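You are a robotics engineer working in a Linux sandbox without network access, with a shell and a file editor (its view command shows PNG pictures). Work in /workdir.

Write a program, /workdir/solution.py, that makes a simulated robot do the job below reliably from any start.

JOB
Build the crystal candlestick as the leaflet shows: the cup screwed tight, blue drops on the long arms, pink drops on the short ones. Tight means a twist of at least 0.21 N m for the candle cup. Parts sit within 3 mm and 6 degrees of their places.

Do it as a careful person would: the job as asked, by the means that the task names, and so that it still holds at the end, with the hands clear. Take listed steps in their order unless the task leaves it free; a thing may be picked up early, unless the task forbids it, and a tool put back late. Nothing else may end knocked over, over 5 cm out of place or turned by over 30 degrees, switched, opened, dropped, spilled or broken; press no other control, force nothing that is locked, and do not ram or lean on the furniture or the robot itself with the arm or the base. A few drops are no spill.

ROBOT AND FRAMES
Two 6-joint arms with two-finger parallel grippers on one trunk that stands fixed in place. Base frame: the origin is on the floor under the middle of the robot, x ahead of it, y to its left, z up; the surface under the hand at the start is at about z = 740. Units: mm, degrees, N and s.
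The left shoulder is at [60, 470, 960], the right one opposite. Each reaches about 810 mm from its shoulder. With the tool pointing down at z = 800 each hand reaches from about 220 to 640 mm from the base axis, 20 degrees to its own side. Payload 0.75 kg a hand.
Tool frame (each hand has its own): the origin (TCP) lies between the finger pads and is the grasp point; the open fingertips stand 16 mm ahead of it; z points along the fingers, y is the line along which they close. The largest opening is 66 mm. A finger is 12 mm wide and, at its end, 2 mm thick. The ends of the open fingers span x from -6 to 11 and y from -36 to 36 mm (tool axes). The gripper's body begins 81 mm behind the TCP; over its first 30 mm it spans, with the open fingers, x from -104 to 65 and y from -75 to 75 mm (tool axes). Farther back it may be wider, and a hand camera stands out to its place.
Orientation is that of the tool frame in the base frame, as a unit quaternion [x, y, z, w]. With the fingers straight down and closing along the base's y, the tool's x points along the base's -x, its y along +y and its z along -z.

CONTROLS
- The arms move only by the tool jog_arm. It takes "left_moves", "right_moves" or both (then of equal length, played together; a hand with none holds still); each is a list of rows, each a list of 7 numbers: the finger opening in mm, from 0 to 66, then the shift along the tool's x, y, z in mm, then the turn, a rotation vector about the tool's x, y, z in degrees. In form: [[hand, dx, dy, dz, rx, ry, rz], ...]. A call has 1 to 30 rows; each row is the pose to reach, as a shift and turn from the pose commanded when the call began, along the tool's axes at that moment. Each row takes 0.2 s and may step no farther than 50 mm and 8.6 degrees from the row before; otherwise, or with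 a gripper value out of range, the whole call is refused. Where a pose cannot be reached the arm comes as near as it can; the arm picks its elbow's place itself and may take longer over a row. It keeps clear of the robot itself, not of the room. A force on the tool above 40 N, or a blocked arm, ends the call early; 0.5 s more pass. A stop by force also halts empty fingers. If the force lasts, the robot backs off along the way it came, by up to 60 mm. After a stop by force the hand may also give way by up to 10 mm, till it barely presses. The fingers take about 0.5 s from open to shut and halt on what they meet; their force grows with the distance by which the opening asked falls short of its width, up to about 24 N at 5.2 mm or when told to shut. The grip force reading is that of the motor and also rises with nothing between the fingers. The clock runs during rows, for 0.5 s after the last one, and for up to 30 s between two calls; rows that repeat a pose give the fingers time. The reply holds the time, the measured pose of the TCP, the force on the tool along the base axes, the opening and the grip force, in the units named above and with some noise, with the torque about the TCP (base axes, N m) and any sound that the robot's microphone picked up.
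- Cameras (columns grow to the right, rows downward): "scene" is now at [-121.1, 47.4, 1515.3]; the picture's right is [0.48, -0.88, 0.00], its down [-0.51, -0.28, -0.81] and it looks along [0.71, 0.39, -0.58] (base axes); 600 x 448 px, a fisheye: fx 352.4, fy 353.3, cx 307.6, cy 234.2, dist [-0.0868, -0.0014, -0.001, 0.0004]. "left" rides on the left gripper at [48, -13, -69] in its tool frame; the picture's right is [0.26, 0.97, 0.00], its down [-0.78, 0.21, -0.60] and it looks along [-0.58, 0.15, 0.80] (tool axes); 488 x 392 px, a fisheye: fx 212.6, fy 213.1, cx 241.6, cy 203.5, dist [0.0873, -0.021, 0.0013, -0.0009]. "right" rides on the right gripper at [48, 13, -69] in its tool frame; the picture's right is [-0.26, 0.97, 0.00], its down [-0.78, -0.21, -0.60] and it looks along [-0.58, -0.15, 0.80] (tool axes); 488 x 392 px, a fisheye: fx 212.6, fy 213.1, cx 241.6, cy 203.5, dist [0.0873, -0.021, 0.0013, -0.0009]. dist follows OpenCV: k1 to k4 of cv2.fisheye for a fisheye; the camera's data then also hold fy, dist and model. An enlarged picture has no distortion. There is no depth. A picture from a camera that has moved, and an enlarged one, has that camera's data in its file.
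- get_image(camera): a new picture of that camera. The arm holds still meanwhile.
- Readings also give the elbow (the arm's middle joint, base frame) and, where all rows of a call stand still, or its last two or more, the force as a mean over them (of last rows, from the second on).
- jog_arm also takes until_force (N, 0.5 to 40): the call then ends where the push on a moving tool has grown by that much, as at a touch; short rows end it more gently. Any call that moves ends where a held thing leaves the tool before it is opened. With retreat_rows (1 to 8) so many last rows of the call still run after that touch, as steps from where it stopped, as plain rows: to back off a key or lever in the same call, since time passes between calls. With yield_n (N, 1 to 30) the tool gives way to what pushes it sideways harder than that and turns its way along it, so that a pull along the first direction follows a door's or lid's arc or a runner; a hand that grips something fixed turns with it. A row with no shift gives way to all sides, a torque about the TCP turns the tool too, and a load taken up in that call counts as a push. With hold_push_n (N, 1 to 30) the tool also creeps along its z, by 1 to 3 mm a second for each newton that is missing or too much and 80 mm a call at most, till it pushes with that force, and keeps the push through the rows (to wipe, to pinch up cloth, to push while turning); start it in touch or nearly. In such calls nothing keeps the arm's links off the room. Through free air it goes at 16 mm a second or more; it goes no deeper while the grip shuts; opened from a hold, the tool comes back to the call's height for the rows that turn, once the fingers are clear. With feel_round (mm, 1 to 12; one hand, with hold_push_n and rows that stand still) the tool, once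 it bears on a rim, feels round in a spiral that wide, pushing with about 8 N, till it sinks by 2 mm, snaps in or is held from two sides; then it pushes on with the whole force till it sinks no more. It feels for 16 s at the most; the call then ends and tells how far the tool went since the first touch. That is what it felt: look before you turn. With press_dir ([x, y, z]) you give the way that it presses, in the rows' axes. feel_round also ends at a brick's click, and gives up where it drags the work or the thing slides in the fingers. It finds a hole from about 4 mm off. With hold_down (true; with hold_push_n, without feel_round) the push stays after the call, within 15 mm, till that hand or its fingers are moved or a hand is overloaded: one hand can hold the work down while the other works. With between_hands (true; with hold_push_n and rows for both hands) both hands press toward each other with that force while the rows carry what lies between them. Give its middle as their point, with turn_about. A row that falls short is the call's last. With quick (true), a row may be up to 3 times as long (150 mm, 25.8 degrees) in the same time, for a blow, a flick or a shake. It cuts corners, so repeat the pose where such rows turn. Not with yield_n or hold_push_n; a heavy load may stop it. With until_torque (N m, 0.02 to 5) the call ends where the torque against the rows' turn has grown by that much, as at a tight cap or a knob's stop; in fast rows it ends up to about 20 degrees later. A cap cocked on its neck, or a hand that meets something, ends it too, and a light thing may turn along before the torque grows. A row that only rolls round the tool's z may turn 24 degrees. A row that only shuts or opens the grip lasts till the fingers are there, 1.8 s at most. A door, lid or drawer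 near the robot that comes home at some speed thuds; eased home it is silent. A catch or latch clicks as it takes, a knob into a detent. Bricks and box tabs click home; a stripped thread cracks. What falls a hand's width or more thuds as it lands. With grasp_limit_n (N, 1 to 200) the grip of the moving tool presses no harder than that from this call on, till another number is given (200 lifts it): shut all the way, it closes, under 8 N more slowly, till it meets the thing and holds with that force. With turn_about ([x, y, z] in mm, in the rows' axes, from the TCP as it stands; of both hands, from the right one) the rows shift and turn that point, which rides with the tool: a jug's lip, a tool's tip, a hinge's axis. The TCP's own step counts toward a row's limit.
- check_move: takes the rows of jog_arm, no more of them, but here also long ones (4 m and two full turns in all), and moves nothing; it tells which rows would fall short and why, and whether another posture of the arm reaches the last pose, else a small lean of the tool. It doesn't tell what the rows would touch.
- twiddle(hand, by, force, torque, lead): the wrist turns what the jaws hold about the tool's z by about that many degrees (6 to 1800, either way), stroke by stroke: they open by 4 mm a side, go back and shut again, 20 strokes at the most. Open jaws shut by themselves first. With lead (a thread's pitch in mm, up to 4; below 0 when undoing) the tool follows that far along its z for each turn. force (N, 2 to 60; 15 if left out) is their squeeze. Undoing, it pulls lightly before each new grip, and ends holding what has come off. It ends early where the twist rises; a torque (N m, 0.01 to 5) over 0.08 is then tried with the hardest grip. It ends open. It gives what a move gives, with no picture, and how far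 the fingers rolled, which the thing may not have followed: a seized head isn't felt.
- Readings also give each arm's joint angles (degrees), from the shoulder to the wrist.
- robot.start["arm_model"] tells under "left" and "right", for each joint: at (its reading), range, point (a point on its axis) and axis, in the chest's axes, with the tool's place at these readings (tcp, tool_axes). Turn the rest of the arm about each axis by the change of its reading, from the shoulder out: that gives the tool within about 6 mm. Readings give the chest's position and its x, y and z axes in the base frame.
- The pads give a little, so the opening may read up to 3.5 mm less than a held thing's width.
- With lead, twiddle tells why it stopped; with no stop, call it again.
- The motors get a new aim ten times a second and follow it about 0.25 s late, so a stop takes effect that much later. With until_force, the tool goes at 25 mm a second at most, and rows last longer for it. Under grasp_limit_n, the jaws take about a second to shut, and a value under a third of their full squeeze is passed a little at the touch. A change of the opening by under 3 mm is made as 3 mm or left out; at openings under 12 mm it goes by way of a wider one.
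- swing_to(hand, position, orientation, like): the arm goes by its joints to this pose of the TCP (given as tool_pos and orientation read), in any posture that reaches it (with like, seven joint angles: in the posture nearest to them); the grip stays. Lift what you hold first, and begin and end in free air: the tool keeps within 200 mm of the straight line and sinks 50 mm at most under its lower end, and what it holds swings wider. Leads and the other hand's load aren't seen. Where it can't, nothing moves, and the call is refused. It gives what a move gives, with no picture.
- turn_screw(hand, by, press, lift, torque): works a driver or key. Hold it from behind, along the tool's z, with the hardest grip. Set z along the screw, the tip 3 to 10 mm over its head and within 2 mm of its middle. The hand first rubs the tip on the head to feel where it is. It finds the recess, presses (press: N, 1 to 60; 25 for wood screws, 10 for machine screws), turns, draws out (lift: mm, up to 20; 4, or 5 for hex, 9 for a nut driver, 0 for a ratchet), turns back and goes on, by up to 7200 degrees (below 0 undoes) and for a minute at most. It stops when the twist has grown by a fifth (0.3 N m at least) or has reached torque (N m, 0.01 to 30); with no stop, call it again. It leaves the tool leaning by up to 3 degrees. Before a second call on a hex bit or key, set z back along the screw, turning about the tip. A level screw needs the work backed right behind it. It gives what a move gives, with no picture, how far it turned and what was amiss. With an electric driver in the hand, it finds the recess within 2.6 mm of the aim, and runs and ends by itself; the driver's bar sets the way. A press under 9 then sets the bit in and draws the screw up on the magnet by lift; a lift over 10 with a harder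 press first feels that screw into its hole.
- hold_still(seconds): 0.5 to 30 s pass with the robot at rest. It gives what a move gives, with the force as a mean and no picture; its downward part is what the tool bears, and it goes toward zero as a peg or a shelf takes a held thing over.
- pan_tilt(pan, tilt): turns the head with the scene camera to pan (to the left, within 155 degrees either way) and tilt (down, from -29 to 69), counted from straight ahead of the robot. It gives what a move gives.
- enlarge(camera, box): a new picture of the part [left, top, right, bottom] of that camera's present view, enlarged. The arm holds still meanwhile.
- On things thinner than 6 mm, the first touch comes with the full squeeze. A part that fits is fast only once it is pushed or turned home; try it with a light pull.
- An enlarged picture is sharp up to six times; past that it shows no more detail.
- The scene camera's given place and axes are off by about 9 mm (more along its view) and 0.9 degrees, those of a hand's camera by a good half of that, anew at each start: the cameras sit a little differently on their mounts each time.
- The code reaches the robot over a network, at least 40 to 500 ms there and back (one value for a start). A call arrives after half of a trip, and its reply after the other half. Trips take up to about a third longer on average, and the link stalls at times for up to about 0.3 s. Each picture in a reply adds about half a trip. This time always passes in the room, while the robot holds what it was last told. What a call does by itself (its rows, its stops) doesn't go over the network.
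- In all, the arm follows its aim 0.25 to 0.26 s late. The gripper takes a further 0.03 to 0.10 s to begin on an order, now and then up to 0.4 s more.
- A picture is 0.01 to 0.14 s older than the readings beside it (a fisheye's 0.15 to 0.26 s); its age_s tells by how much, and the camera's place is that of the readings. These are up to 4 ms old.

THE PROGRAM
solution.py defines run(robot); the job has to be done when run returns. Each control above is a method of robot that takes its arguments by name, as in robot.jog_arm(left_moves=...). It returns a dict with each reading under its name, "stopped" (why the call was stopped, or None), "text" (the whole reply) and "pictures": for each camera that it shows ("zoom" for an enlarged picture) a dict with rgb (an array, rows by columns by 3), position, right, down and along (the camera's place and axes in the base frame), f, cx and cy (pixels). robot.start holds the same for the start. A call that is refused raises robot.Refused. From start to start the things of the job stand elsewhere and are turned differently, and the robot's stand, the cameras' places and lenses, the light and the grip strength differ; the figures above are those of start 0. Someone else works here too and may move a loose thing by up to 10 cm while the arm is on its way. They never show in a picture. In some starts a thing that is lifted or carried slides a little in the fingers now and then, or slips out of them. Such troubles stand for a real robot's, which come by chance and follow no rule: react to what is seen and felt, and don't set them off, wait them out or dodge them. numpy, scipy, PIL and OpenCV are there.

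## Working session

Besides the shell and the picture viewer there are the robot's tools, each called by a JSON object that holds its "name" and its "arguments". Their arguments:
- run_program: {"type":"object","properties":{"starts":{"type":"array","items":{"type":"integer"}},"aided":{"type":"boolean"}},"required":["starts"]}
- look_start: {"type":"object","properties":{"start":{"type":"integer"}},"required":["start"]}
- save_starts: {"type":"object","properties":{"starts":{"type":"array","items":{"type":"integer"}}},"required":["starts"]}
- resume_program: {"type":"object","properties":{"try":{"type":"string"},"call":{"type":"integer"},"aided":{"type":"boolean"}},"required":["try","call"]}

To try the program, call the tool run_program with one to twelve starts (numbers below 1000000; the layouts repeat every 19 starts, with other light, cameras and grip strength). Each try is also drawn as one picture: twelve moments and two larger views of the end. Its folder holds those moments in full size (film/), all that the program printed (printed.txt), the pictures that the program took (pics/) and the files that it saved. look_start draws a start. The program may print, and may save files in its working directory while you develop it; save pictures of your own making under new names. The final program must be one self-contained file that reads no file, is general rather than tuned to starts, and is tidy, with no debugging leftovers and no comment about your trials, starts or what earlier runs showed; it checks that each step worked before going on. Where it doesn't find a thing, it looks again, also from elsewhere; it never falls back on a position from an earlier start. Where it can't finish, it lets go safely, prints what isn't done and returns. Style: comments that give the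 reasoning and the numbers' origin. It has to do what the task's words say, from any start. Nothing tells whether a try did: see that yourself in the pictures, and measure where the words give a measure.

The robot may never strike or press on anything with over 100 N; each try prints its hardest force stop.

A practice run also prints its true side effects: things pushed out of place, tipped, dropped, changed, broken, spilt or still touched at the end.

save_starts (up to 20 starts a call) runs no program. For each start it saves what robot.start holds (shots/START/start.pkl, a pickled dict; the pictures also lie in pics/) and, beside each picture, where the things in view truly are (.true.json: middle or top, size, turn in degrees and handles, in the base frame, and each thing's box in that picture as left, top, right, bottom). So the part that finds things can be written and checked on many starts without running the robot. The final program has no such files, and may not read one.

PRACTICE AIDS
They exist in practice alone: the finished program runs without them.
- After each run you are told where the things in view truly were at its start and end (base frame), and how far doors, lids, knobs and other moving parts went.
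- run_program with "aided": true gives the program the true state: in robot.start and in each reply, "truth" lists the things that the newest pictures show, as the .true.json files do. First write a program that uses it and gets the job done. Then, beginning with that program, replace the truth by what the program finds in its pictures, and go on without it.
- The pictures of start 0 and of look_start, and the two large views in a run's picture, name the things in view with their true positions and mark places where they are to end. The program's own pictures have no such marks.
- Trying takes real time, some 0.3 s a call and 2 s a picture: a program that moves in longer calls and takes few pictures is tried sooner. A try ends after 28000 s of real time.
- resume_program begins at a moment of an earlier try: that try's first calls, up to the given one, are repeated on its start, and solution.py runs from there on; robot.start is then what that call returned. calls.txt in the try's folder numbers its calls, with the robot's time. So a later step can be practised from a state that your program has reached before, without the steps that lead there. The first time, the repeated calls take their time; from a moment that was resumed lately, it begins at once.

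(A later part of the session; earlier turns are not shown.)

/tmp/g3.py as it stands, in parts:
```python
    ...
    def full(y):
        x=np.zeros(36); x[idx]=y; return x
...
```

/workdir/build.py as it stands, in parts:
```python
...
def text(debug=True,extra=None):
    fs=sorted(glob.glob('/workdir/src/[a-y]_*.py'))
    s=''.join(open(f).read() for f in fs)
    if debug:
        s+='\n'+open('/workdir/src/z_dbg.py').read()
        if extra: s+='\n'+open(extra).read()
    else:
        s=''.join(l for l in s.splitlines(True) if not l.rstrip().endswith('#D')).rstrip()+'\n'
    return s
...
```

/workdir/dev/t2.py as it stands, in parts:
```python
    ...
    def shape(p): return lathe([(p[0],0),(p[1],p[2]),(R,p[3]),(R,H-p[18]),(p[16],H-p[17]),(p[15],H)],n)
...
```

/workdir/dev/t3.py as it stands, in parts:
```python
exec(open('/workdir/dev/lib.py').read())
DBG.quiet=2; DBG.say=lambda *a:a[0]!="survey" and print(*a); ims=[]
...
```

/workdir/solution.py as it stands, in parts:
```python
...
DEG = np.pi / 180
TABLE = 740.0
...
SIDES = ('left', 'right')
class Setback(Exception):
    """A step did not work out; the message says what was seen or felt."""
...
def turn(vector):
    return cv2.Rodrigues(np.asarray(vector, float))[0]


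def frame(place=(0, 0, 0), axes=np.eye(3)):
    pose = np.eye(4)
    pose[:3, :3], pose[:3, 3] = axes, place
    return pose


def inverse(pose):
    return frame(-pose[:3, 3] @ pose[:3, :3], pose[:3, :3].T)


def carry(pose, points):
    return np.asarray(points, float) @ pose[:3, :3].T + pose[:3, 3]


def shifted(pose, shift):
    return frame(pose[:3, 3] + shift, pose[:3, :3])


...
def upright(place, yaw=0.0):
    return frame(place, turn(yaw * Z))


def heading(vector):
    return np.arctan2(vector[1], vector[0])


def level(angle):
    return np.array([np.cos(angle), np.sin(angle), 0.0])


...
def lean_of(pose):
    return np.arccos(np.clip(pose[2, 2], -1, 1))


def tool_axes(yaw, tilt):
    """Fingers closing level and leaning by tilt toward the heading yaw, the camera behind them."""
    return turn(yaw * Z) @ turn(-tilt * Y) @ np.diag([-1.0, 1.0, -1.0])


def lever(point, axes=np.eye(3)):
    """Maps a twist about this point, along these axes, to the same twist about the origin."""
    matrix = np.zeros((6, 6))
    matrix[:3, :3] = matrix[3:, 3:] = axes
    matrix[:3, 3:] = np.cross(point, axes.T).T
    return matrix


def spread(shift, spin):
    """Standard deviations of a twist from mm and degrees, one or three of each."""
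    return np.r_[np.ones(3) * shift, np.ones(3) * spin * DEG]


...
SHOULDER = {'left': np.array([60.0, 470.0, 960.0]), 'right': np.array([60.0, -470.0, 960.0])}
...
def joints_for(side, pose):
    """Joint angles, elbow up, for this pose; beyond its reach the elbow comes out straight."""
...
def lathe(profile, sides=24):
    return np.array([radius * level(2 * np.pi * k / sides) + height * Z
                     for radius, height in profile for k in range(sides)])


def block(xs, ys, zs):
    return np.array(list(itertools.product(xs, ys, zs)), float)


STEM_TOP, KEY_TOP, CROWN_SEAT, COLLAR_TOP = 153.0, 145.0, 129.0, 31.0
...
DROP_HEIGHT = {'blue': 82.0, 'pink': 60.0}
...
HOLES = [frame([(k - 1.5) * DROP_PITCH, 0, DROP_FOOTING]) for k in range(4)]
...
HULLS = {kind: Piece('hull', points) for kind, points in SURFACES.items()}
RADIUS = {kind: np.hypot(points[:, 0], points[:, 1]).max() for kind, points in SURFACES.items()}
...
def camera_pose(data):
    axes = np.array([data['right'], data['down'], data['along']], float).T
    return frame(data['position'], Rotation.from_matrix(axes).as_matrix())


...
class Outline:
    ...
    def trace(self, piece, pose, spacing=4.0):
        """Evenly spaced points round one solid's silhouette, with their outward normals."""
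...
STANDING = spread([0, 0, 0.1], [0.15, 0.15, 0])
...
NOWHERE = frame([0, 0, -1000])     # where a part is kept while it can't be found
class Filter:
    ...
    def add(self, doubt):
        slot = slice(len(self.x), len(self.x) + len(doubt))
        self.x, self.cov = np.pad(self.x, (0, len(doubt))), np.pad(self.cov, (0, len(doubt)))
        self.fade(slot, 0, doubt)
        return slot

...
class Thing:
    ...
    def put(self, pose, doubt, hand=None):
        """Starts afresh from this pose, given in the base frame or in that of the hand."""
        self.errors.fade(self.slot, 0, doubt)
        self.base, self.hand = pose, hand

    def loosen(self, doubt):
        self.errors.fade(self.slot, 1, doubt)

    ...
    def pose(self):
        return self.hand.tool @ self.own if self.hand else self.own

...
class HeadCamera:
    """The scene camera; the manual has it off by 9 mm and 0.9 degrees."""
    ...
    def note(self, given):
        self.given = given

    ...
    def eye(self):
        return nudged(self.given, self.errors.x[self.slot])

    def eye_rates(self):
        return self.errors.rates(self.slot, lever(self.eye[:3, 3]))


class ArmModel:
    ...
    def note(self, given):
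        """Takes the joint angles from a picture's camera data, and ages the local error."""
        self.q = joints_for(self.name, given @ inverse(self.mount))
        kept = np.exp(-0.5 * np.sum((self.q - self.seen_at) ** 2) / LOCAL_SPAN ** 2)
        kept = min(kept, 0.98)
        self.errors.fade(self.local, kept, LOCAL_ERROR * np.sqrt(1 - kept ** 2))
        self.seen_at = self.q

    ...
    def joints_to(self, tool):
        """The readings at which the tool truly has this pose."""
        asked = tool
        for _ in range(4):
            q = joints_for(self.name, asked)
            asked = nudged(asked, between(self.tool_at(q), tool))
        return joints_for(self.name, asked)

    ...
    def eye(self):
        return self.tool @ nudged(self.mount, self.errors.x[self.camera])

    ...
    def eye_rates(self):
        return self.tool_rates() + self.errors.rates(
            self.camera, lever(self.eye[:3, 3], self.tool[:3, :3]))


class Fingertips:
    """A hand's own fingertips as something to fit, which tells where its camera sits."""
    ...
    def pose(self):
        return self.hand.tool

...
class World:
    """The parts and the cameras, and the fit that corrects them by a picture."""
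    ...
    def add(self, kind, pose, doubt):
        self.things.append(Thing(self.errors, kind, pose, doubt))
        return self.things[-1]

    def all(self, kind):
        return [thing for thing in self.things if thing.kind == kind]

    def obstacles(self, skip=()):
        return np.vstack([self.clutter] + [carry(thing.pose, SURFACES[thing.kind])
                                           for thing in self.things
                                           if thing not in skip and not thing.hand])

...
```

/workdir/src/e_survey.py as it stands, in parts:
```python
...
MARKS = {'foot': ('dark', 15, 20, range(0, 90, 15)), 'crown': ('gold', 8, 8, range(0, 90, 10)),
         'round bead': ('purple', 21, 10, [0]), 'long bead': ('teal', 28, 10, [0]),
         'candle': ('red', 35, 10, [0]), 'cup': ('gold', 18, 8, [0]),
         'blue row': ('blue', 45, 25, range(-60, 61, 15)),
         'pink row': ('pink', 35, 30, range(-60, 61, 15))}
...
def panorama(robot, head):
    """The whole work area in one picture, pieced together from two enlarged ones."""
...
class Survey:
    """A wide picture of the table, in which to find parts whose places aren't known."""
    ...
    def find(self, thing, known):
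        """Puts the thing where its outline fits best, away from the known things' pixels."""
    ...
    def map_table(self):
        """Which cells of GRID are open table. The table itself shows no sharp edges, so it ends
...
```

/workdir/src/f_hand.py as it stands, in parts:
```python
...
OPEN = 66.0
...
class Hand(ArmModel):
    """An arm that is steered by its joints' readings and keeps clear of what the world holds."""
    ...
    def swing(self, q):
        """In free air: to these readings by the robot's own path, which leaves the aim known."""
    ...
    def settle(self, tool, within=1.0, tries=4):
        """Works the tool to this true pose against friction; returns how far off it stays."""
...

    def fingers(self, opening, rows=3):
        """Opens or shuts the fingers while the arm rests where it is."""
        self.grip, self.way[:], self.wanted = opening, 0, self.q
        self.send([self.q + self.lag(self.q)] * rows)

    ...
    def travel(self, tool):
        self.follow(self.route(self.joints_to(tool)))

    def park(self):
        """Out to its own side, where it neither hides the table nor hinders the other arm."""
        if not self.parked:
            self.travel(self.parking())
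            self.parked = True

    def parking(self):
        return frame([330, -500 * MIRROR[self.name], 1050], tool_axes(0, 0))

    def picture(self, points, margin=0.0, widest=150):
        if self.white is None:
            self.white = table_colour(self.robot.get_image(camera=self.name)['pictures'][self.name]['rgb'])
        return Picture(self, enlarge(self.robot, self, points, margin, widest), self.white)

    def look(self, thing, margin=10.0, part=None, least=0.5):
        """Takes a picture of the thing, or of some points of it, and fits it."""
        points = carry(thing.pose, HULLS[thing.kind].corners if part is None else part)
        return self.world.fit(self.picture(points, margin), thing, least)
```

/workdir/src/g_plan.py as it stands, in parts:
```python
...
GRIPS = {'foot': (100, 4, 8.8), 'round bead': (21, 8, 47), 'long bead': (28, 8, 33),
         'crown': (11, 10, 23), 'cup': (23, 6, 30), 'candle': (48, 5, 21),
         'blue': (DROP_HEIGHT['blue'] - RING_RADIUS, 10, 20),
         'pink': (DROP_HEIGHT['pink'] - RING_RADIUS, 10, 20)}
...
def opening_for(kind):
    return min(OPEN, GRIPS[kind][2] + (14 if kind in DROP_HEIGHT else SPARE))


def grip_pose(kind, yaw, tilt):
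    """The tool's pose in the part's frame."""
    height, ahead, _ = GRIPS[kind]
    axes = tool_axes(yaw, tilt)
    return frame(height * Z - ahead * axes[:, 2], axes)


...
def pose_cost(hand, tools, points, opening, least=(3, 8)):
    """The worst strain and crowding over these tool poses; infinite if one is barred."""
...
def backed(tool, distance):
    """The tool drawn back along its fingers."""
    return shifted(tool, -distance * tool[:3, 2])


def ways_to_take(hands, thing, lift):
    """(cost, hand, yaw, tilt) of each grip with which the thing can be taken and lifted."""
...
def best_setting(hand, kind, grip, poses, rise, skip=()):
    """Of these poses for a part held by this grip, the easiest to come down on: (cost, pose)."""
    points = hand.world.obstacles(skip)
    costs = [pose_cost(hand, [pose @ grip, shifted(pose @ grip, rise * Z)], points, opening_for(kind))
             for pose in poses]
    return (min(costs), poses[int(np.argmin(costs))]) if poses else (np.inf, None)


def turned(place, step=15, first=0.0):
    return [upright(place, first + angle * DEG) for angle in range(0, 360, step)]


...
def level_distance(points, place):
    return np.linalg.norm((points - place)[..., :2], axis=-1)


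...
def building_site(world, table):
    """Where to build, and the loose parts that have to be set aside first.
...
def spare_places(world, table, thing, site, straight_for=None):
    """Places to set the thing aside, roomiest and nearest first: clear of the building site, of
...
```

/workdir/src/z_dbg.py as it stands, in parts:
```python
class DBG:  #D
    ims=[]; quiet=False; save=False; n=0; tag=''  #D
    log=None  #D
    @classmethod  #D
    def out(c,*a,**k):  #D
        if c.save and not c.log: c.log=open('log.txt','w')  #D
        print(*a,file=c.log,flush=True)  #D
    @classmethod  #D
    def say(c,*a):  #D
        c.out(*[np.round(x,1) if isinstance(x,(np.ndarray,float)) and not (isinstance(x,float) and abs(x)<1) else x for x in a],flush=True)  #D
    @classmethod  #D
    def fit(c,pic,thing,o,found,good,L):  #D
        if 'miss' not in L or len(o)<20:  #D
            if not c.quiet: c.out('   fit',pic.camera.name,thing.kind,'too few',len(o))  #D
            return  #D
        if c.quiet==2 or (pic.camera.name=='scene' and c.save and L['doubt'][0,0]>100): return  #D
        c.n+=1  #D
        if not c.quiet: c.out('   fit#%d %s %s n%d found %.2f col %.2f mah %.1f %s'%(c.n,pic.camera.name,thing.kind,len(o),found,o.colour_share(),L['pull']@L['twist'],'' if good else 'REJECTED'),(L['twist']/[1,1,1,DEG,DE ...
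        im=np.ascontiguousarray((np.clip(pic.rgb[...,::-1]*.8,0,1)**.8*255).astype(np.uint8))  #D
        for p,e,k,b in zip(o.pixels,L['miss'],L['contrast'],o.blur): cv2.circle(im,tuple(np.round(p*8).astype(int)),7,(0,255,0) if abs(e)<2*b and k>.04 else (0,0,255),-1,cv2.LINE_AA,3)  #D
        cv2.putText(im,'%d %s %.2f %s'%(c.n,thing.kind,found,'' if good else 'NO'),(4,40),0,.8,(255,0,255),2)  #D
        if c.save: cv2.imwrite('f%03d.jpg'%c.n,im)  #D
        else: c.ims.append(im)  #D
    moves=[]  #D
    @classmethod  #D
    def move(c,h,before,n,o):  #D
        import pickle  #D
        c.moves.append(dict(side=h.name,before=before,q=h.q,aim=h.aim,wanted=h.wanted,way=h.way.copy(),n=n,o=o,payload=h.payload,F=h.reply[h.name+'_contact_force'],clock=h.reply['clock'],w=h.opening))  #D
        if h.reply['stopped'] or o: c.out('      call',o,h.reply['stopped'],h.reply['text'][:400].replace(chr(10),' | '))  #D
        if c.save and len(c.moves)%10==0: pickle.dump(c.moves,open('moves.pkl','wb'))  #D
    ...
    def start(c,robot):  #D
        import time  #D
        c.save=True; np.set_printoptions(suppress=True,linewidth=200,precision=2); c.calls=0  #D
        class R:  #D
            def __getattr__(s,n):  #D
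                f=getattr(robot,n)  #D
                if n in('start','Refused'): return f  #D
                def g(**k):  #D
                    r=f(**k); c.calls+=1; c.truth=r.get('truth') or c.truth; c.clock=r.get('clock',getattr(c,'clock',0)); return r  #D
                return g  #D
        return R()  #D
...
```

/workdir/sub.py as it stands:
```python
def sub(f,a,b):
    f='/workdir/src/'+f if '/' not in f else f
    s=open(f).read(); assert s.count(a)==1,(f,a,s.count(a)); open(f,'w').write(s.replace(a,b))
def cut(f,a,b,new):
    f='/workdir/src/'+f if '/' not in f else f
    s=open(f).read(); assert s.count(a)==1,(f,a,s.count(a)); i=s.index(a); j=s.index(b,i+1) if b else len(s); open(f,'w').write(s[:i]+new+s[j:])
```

View /tmp/a.png

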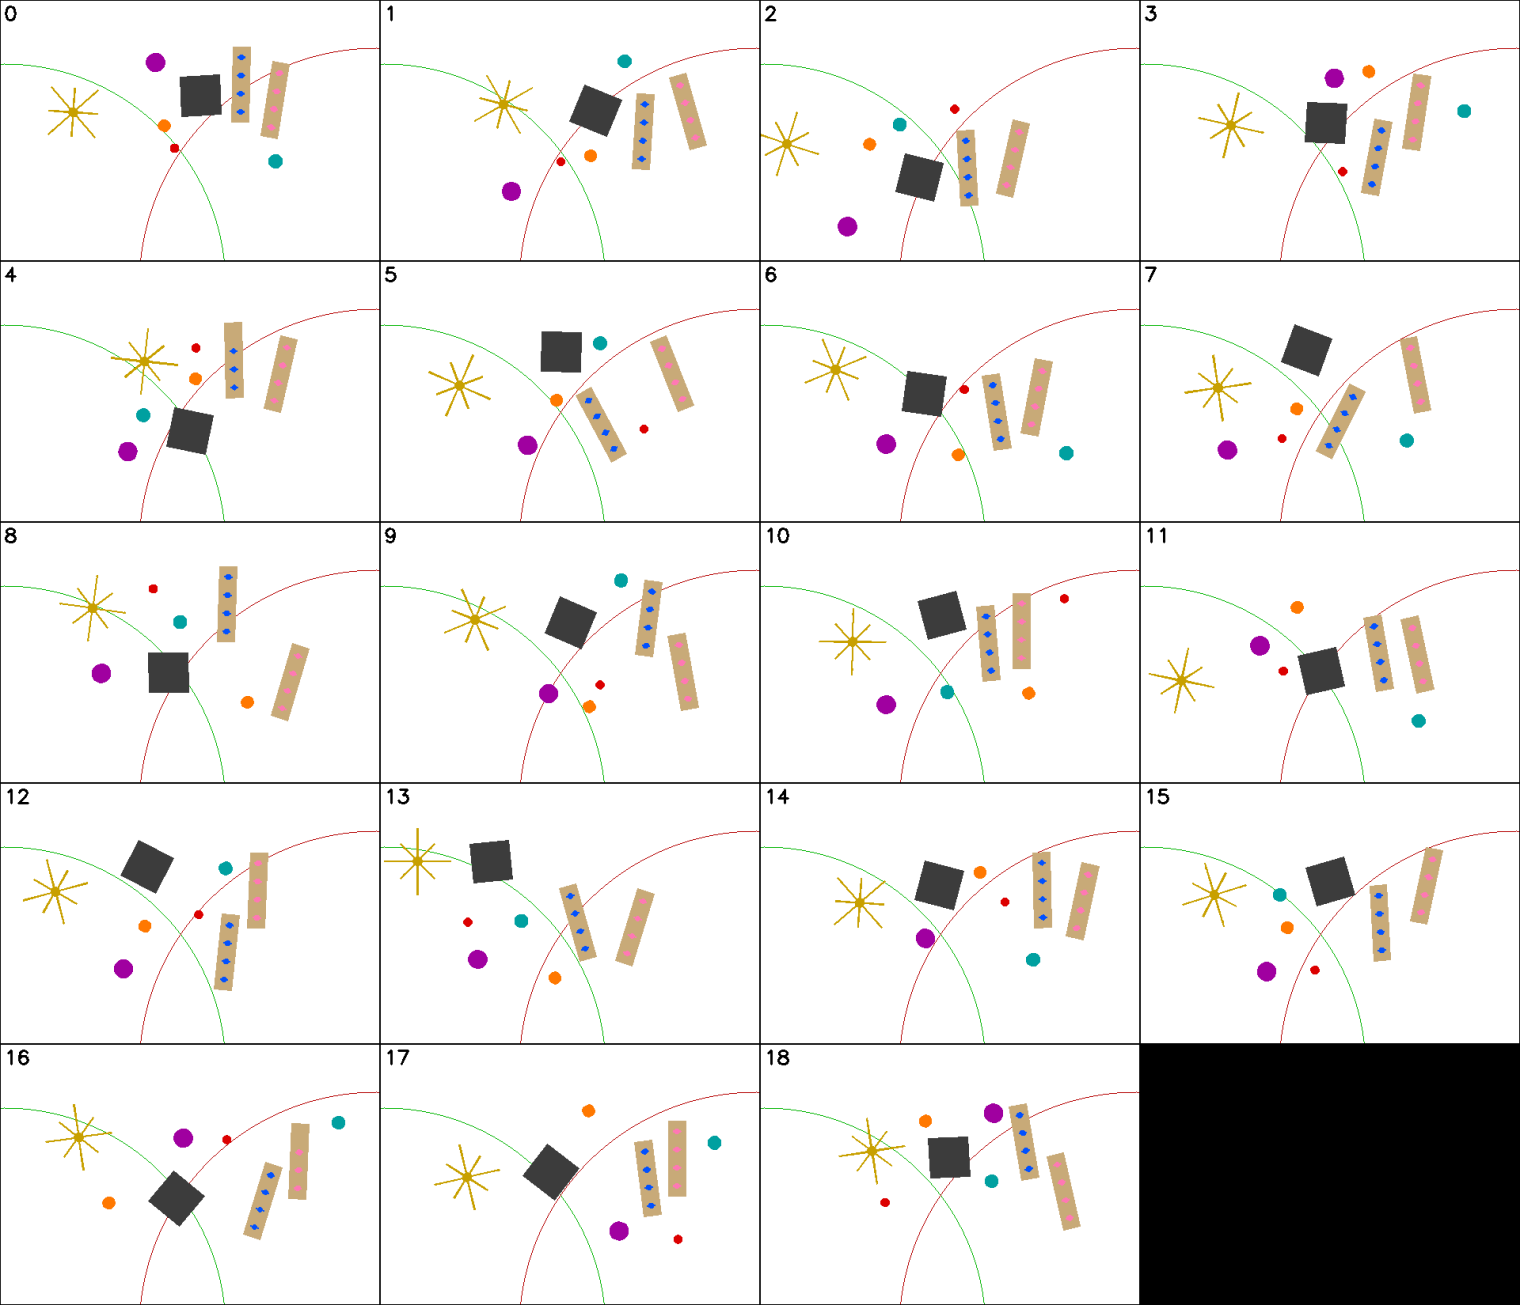

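View /tmp/b.png

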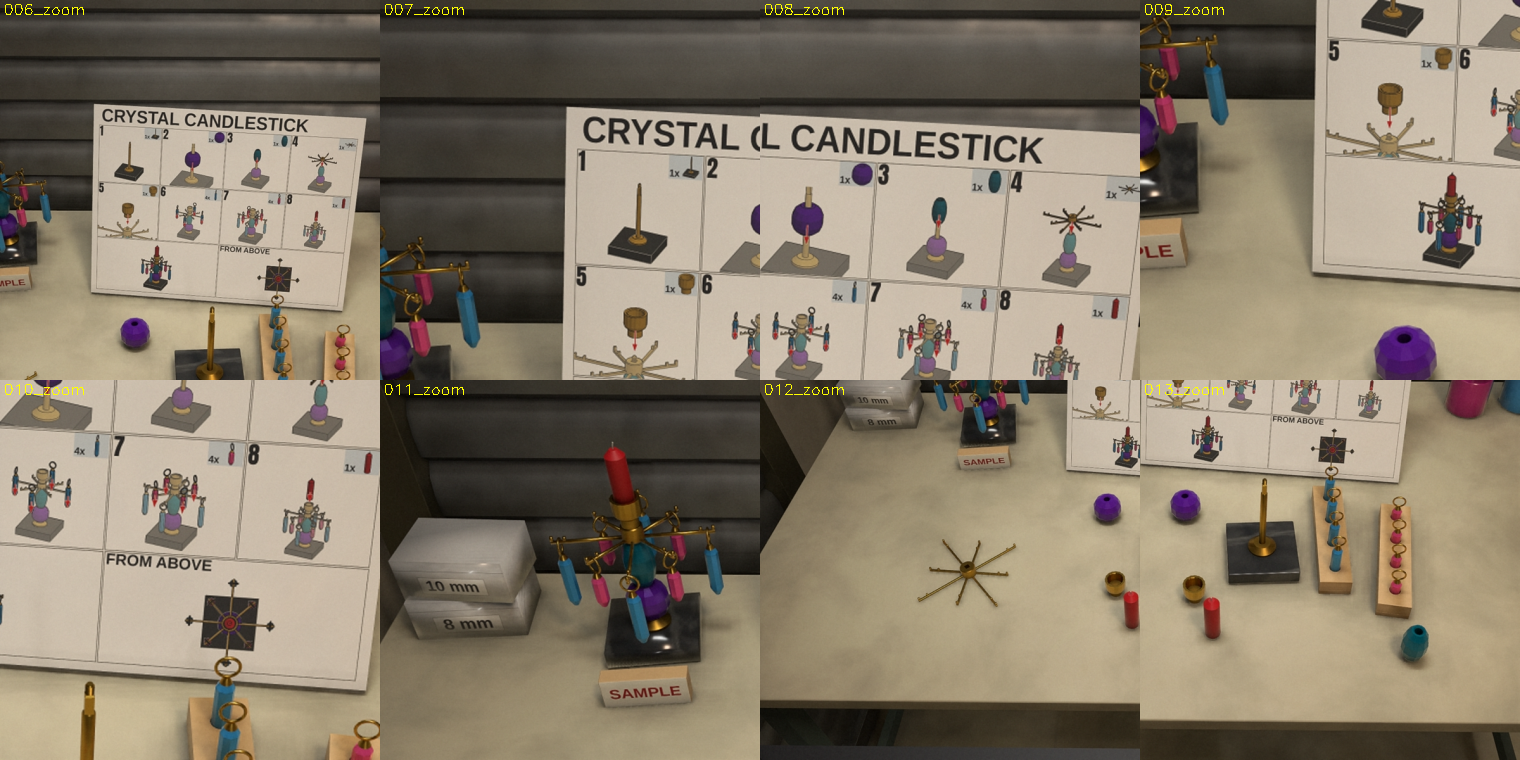

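```bash
cd /workdir && cat dev/t3.py | head -30; cat runs/011_start3/calls.txt | head -8
cat > src/h_bench.py <<'E'
# ---------------------------------------------------------------- taking and setting down

# Doubt (mm, degrees) about a part that was left alone for a while, and about one just let go.
LEFT_ALONE, LET_GO = spread([3, 3, 0], [0, 0, 2]), STANDING + spread([2, 2, 0], [0, 0, 3])
# Doubt about a part in the fingers, in the tool's axes: the pads fix y, but not x and z.
IN_FINGERS = spread([1, 0.4, 1], [1, 2, 1])
FOOT_MASS = 0.5


class Bench:
    """Both hands and the head camera at the table: finds parts, takes them and sets them down."""

    def __init__(self, robot):
        self.robot, self.world, self.table = robot, World(), None
        self.head = HeadCamera(self.world.errors, robot.start['pictures']['scene'])
        self.hands = [Hand(robot, self.world, side) for side in SIDES]
        self.world.arms = dict(zip(SIDES, self.hands))

    def part(self, kind):
        return self.world.all(kind)[0]

    def overview(self):
        for hand in self.hands:
            hand.park()
        return Survey(self.world, panorama(self.robot, self.head))

    def find_all(self):
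        self.robot.pan_tilt(pan=0, tilt=45)
        self.head.note(camera_pose(self.robot.get_image(camera='scene')['pictures']['scene']))
        for hand in self.hands:
            hand.swing(hand.joints_to(hand.parking()))
            hand.parked = True
        survey, known = self.overview(), []
        for kind in MARKS:
            thing = self.world.add(kind, NOWHERE, STANDING)
            if survey.find(thing, known):
                known.append(thing)
        for colour in DROP_HEIGHT:
            self.world.add('holder', self.part(colour + ' row').pose, STANDING)
        self.table = survey.map_table()
        for hand in self.hands:
            self.calibrate(hand, known)
        for colour, holder in zip(DROP_HEIGHT, self.world.all('holder')):
            row = self.part(colour + ' row')
            holder.put(row.pose, STANDING)
            for hole in HOLES:
                self.world.add(colour, row.pose @ hole, spread([1, 1, 0.3], [1, 1, 2]))
            self.world.things.remove(row)

    def calibrate(self, hand, known):
        """Looks at the parts from very different postures, which brings out the arm's errors."""
        own = self.part('crown' if hand.name == 'left' else 'blue row')
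        views = [tool for thing in (own, self.part('foot')) if thing in known
                 for tool in viewpoints(hand, thing.place + 40 * Z, 190)]
        joints = np.array([joints_for(hand.name, tool) for tool in views])
        apart = np.full(len(views), 10.0)
        for count in range(5):
            pick = int(apart.argmax())
            apart = np.minimum(apart, np.linalg.norm((joints - joints[pick]) * [2, 2, 2, 1, 1, 0.7], axis=1))
            self.reach(hand, views[pick])
            if count < 2:
                hand.look_at_fingers()
            seen = sorted((thing for thing in known if hand.sees(thing.place + 20 * Z)),
                          key=lambda thing: np.linalg.norm(thing.place - hand.eye[:3, 3]) - 2 * RADIUS[thing.kind])
            for thing in seen[:3]:
                hand.look(thing)
        DBG.say('zeros', self.world.errors.x[hand.zeros] / DEG, 'camera', self.world.errors.x[hand.camera] / spread(1, 1))  #D

    def look_again(self):
        """With the head camera: finds anew whatever is no longer where it was."""
        survey, known, gone = self.overview(), [], []
        for thing in self.world.things:
            if thing.kind in MARKS and not thing.hand and not thing.done:
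                thing.loosen(LEFT_ALONE)
                (known if self.world.fit(survey.picture, thing) else gone).append(thing)
        for thing in gone:
            if survey.find(thing, [other for other in self.world.things if other not in gone]):
                known.append(thing)

    def reach(self, hand, tool):
        for other in self.hands:
            if other is not hand:
                other.park()
        hand.travel(tool)

    def sight(self, hand, thing, part=None):
        if not hand.look(thing, part):
            thing.loosen(2 * LEFT_ALONE)
            if not hand.look(thing):
                raise Setback(f'the {thing.kind} is not where it was')

    def take(self, hand, thing, grip):
        """Closes in on the thing with a look at each stage, and grips it."""
        DBG.step('take', thing.kind, hand.name, 'tilt', lean_of(frame(axes=-grip[:3, :3])) / DEG)  #D
        height, _, width = GRIPS[thing.kind]
        hand.grip = opening_for(thing.kind)
        self.reach(hand, backed(thing.pose @ grip, 100 if thing.kind == 'foot' else 75))
        thing.loosen(LEFT_ALONE)
        for distance in (30, 0):
            self.sight(hand, thing)
            hand.move(backed(thing.pose @ grip, distance))
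        hand.look(thing)
        hand.settle(thing.pose @ grip, 1.5)
        hand.fingers(0)
        DBG.say('   width', hand.opening)  #D
        if not -5 < hand.opening - width < 3:
            hand.fingers(opening_for(thing.kind))
            hand.move(backed(hand.tool, 60))
            raise Setback(f'the fingers shut to {hand.opening:.0f} mm on the {thing.kind}')
        # The pads have pushed it to their middle and set its axis parallel to them.
        own = inverse(hand.tool) @ thing.pose
        own[:3, :3] = turn(own[1, 2] * np.cross(Y, own[:3, 2])) @ own[:3, :3]
        own[1, 3] -= carry(own, height * Z)[1]
        thing.put(own, IN_FINGERS, hand)
        hand.held, hand.payload = thing, FOOT_MASS * (thing.kind == 'foot')

    def check_hold(self, hand):
        """Looks how the part sits in the fingers now; it may have slid."""
        thing = hand.held
        for doubt in (spread([0.5, 0.1, 0.5], [0.3, 1, 0.3]), spread([4, 0.3, 4], [2, 10, 2])):
            thing.loosen(doubt)
            if hand.look(thing):
                return
        raise Setback(f'the {thing.kind} does not sit in the fingers as it should')

    def let_go(self, hand, pose, doubt=LET_GO):
        """Opens the fingers; the part is then expected in this pose."""
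        thing, hand.held, hand.payload = hand.held, None, 0.0
        thing.put(pose, doubt)
        hand.fingers(opening_for(thing.kind))

    def fetch(self, thing, goals, rise):
        """Takes the thing so that it can be set into one of the goals; None if no grip serves."""
        way = best_way(self.hands, thing, goals, rise)
        if way:
            hand, grip = way
            self.take(hand, thing, grip)
            hand.move(shifted(hand.tool, 15 * Z if thing.kind == 'foot' else 30 * Z), learn=False)
            return hand

    def set_down(self, hand, goals):
        thing = hand.held
        DBG.step('set down', thing.kind)  #D
        _, goal = best_setting(hand, thing.kind, inverse(thing.own), goals, 30)
        above = shifted(goal, (15 if thing.kind == 'foot' else 30) * Z)
        if thing.kind == 'foot':
            hand.move(above @ inverse(thing.own), learn=False)
        else:
            self.reach(hand, above @ inverse(thing.own))
        self.check_hold(hand)
        hand.move(shifted(goal, 5 * Z) @ inverse(thing.own), learn=False)
        hand.payload = 0.0
        hand.move(shifted(goal, -2 * Z) @ inverse(thing.own), 0.15, learn=False)
        self.let_go(hand, upright(thing.place * [1, 1, 0] + TABLE * Z, thing.yaw))
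        hand.move(backed(hand.tool, 100 if thing.kind == 'foot' else 60))
        self.sight(hand, thing)

    def set_aside(self, thing, site, straight_for=None):
        for place in spare_places(self.world, self.table, thing, site, straight_for)[:40:4]:
            goals = turned(place)
            hand = thing.hand or self.fetch(thing, goals, 30)
            if hand:
                return self.set_down(hand, goals)
        raise Setback(f'no place to set the {thing.kind} aside')


E
cat > src/i_job.py <<'E'
# ---------------------------------------------------------------- the leaflet's steps

# The height of each part's underside over the table, once it is in its place.
SEAT = {'round bead': COLLAR_TOP, 'long bead': COLLAR_TOP + 42, 'crown': CROWN_SEAT,
        'cup': KEY_TOP, 'candle': KEY_TOP + 14}
STEM_END = lathe([(8, 110), (8, STEM_TOP)], 4)


class Job(Bench):

    def place_foot(self):
        foot = self.part('foot')
        site, in_way = building_site(self.world, self.table)
        for thing in in_way:
            self.set_aside(thing, site)
        if level_distance(site, foot.place) > 5:
            goals = turned(site)
            hand = foot.hand or self.fetch(foot, goals, 15)
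            if not hand:
                raise Setback('the foot is out of reach')
            self.set_down(hand, goals)

    def bring_over(self, thing, top, lowest):
        """Holds the part just over the stem; returns the hand and its pose for each height."""
        foot = self.part('foot')
        goals = turned(foot.place + lowest * Z, 90 if thing.kind == 'crown' else 15, foot.yaw)
        rise = top + 30 - lowest
        hand = thing.hand or self.fetch(thing, goals, rise)
        if not hand:
            self.set_aside(thing, foot.place, 'left')
            hand = self.fetch(thing, goals, rise)
        if not hand:
            raise Setback(f'the {thing.kind} is out of reach')
        DBG.step('bring', thing.kind)  #D
        _, goal = best_setting(hand, thing.kind, inverse(thing.own), goals, rise)
        yaw = heading(goal[:, 0]) - foot.yaw

        def tool(height):
            return upright(foot.place + height * Z, foot.yaw + yaw) @ inverse(thing.own)

        aside = -level(heading(tool(top)[:, 0]))
        self.reach(hand, shifted(tool(top + 30), 30 * aside))
        self.check_hold(hand)
        foot.loosen(LEFT_ALONE)
        self.sight(hand, foot)
        hand.look(foot, STEM_END)
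        hand.move(shifted(tool(top + 12), 20 * aside))
        hand.look(foot, STEM_END)
        hand.look(thing)
        hand.move(tool(top + 6), 0.3)
        hand.look(foot)
        hand.settle(tool(top + 6), 0.7)
        return hand, tool

    def thread(self, kind):
        thing, foot = self.part(kind), self.part('foot')
        lowest = SEAT[kind] + (17 if kind == 'round bead' else 0)
        hand, tool = self.bring_over(thing, STEM_TOP, lowest)
        DBG.mark(self, 'over ' + kind)  #D
        for height in (STEM_TOP - 6, STEM_TOP - 16, lowest - 3 * (kind != 'round bead')):
            hand.move(tool(height), 0.15 if height > 135 else 0.3, learn=False)
            DBG.say('   down to', height, 'is at', thing.place - foot.place, hand.reply[hand.name + '_contact_force'])  #D
            if thing.place[2] - TABLE > height + 8:
                raise Setback(f'the {kind} does not go down the stem')
        self.let_go(hand, upright(foot.place + SEAT[kind] * Z, thing.yaw), spread(0.5, 1))
        thing.done = True
        hand.move(shifted(hand.tool, (STEM_TOP + 30 - lowest) * Z))
        hand.look(foot)
        hand.look(thing)

    def steps(self):
        yield 'find the parts', self.find_all
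        yield 'stand the foot within reach', self.place_foot
        for kind in ('round bead', 'long bead', 'crown'):
            yield f'put on the {kind}', lambda: self.thread(kind)

    def recover(self):
        for hand in self.hands:
            if not hand.parked:
                hand.swing_free()
        self.look_again()

    def build(self, first=0):
        for number, (name, step) in list(enumerate(self.steps()))[first:] if 0 else enumerate(self.steps()):
            if number < first:
                continue
            DBG.mark(self, name, number)  #D
            for attempt in range(3):
                try:
                    step()
                    break
                except Setback as why:
                    print(f'{name}: {why}')
                    DBG.step('SETBACK', why)  #D
                    if attempt == 2 or any(hand.held for hand in self.hands):
                        return
                    self.look_again()
        DBG.mark(self, 'end', number + 1)  #D


def run(robot):
    robot = DBG.start(robot)  #D
    Job(robot).build()
E
python3 - <<'E'
import sys; sys.path.insert(0,'/workdir')
from sub import *
sub('f_hand.py',"def fingers(self, opening, rows=3):","def fingers(self, opening, rows=4):")
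cut('f_hand.py',"    def look(self, thing, margin=10.0",None,'''    def sees(self, point):
        """Whether the point lies within 45 degrees of the camera's axis and near enough to tell."""
        ahead = carry(inverse(self.eye), point)
        return np.hypot(ahead[0], ahead[1]) < ahead[2] and np.linalg.norm(ahead) < 450

    def look(self, thing, part=None, least=0.5):
        """Takes a picture of the thing, or of some points of it, and fits it."""
        points = carry(thing.pose, HULLS[thing.kind].corners if part is None else part)
        rates = np.linalg.solve(lever(points.mean(0)), thing.rates() - self.eye_rates())[:3]
        doubt = np.sqrt(np.trace(rates @ self.errors.cov @ rates.T) / 2)
        return self.world.fit(self.picture(points, 5 + 2.5 * doubt), thing, least)

    def look_at_fingers(self):
        """With the empty fingers half shut, so that both tips fit into one sharp picture."""
        self.fingers(24.0)
        tips = carry(self.tool, block((-10, 10), (-22, 22), (-12, 16)))
        self.world.fit(self.picture(tips, 12), Fingertips(self))
        self.grip = OPEN


''')
sub('g_plan.py',"def turned(place",'''def best_way(hands, thing, goals, rise):
    """The hand and grip that best serve both to take the thing and to set it into a goal."""
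    best, least, onward = None, np.inf, {}
    for cost, hand, yaw, tilt in ways_to_take(hands, thing, 30):
        if cost >= least:
            break
        grip = grip_pose(thing.kind, yaw, tilt)
        # Goals are turned in even steps, and grips that differ by such a step fare alike.
        key = hand, tilt, round(yaw / DEG) % (360 // len(goals))
        if key not in onward:
            onward[key] = best_setting(hand, thing.kind, grip, goals, rise, [thing])[0]
        if cost + onward[key] < least:
            best, least = (hand, grip), cost + onward[key]
    return best


def viewpoints(hand, point, distance):
    """Easy tool poses that point at this point from that far, well clear of everything."""
    points, outward = hand.world.obstacles(), heading(point - SHOULDER[hand.name])
    tools = [backed(frame(point, tool_axes(outward + yaw * DEG, tilt * DEG)), distance)
             for tilt in (20, 0, 40) for yaw in (0, -30, 30, -60, 60)]
    return [tool for tool in tools if pose_cost(hand, [tool], points, OPEN, (35, 40)) < 4]


def turned(place''')
sub('z_dbg.py',"    @classmethod  #D\n    def true(",'''    @classmethod  #D
    def mark(c,job,name,number=None):  #D
        import pickle  #D
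        c.step('MARK',name,number); G=globals()  #D
        class P(pickle.Pickler):  #D
            def persistent_id(s,o): return 'robot' if o is job.robot else o.__name__ if isinstance(o,type) and G.get(o.__name__) is o else None  #D
        for h in job.hands: h.reply={k:v for k,v in h.reply.items() if k not in('pictures','arm_model')}  #D
        for h in job.hands+[job.head]: h.lens=dict(h.lens,rgb=np.zeros(h.lens['rgb'].shape[:2]+(0,),np.uint8))  #D
        P(open('ck%d.pkl'%c.calls,'wb')).dump((job,number,c.calls))  #D
    @classmethod  #D
    def load(c,robot,data):  #D
        import pickle,io,zlib,base64  #D
        G=globals()  #D
        class U(pickle.Unpickler):  #D
            def persistent_load(s,n): return robot if n=='robot' else G[n]  #D
        job,number,c.calls=U(io.BytesIO(zlib.decompress(base64.b64decode(data)))).load(); c.clock=0  #D
        return job,number  #D
    @classmethod  #D
    def true(''')
sub('z_dbg.py',"c.calls=0  #D","c.calls=c.clock=0  #D")
E
tail -5 src/e_survey.py | cat -A | tail -3; tail -3 src/g_plan.py | cat -A; python3 build.py && python3 -c "
exec(open('/workdir/solution.py').read())"
```

```text
exec(open('/workdir/dev/lib.py').read())
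DBG.quiet=2; DBG.say=lambda *a:a[0]!="survey" and print(*a); ims=[]
for n in range(10):
    d=pickle.load(open('/workdir/runs/010_start%d/sv.pkl'%n,'rb')); t0=time.time()
    class R:
        k=0
        def enlarge(s,camera,box):
            if n==0: print(box)
            s.k+=1; return d['tiles'][s.k-1]
    W=World(); H=HeadCamera(W.errors,d['scene']['pictures']['scene']); S=Survey(W,panorama(R(),H)); T=true_things(n); o=''
    for kind in MARKS:
        known=list(W.things); t=W.add(kind,upright([0,0,0]),STANDING); ok=S.find(t,known)
        c=[p for k,p in T if k==('holder' if ' row' in kind else kind)]; e=min((between(p,t.pose) for p in c),key=lambda e:np.linalg.norm(e[:2]))
        o+=' %s %s(%.0f,%.0f%s)'%(kind[:5],'' if ok else 'MISSING',e[0],e[1],',%.0f'%wrapped(e[5]/DEG,90) if len(MARKS[kind][3])>1 else '')
        if ' row' in kind:
            W.things.remove(t); W.add('holder',t.pose,STANDING); [W.add(kind[:4],t.pose@h,STANDING) for h in HOLES]
    bare=S.map_table(); print(n,'%.1fs'%(time.time()-t0),len(W.clutter),len(W.obstacles()))
    im=(sample(np.clip(S.picture.rgb*.8,0,1),S.pixels(cv2.resize(GRID,None,fx=1.5,fy=1.5)))[...,::-1]*255).astype(np.uint8); m=cv2.resize(bare.astype(np.uint8),None,fx=1.5,fy=1.5,interpolation=0)==0
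    im[m]=im[m]*.5+[0,0,100]; ims.append(im[::-1,::-1])
show(ims,5,260)
1 1.4 s pan_tilt
2 3.6 s swing_to
3 5.8 s swing_to
4 9.2 s jog_arm
5 10.7 s jog_arm
6 12.6 s jog_arm
7 15.6 s jog_arm
8 17.1 s jog_arm
        return (x > front) & (x < back) & (y > -400) & (y < 480)$
$
$
    return places[room > 20][np.argsort(cost[room > 20])]$
$
$
```

{"name": "run_program", "arguments": {"starts": [0], "aided": true}}

```text
start 0: the program ran to its end; ended at 162 s after 113 calls; force stops 0; side effects: none; picture: runs/012_start0/film.png
truly, at the start (base frame, mm): candlestick foot middle [538.0, -27.0, 817.0], turned 3.0 degrees; round stem bead middle [622.0, 87.0, 761.0], turned 54.0 degrees; long stem bead middle [372.0, -216.0, 768.0], turned 149.0 degrees; hook crown middle [496.0, 295.0, 748.0], turned 131.0 degrees; candle middle [405.0, 39.0, 775.0], turned 180.0 degrees; long prism drop middle [497.0, -128.0, 789.0], turned -1.0 degrees; long prism drop middle [543.0, -128.0, 789.0], turned -1.0 degrees; long prism drop middle [589.0, -129.0, 789.0], turned -1.0 degrees; long prism drop middle [635.0, -130.0, 789.0], turned -1.0 degrees; short prism drop middle [458.0, -205.0, 778.0], turned -9.0 degrees; short prism drop middle [504.0, -212.0, 778.0], turned -9.0 degrees; short prism drop middle [549.0, -219.0, 778.0], turned -9.0 degrees; short prism drop middle [595.0, -226.0, 778.0], turned -9.0 degrees; candle cup middle [462.0, 65.0, 755.0], turned -160.0 degrees; drop holder middle [527.0, -215.0, 753.0], turned -99.0 degrees; drop holder middle [566.0, -129.0, 753.0], turned -91.0 degrees
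truly, at the end (base frame, mm): candlestick foot middle [367.0, 52.0, 817.0], turned 13.0 degrees; round stem bead middle [622.0, 87.0, 761.0], turned 54.0 degrees; long stem bead middle [372.0, -216.0, 768.0], turned 149.0 degrees; hook crown middle [496.0, 295.0, 748.0], turned 131.0 degrees; candle middle [525.0, 129.0, 775.0], turned -165.0 degrees; long prism drop middle [497.0, -128.0, 789.0], turned -1.0 degrees; long prism drop middle [543.0, -128.0, 789.0], turned -1.0 degrees; long prism drop middle [589.0, -129.0, 789.0], turned -1.0 degrees; long prism drop middle [635.0, -130.0, 789.0], turned -1.0 degrees; short prism drop middle [458.0, -205.0, 778.0], turned -9.0 degrees; short prism drop middle [504.0, -212.0, 778.0], turned -9.0 degrees; short prism drop middle [549.0, -219.0, 778.0], turned -9.0 degrees; short prism drop middle [595.0, -226.0, 778.0], turned -9.0 degrees; candle cup middle [619.0, 187.0, 755.0], turned -145.0 degrees
put on the round bead: no place to set the round bead aside
put on the round bead: no place to set the round bead aside
put on the round bead: no place to set the round bead aside
```

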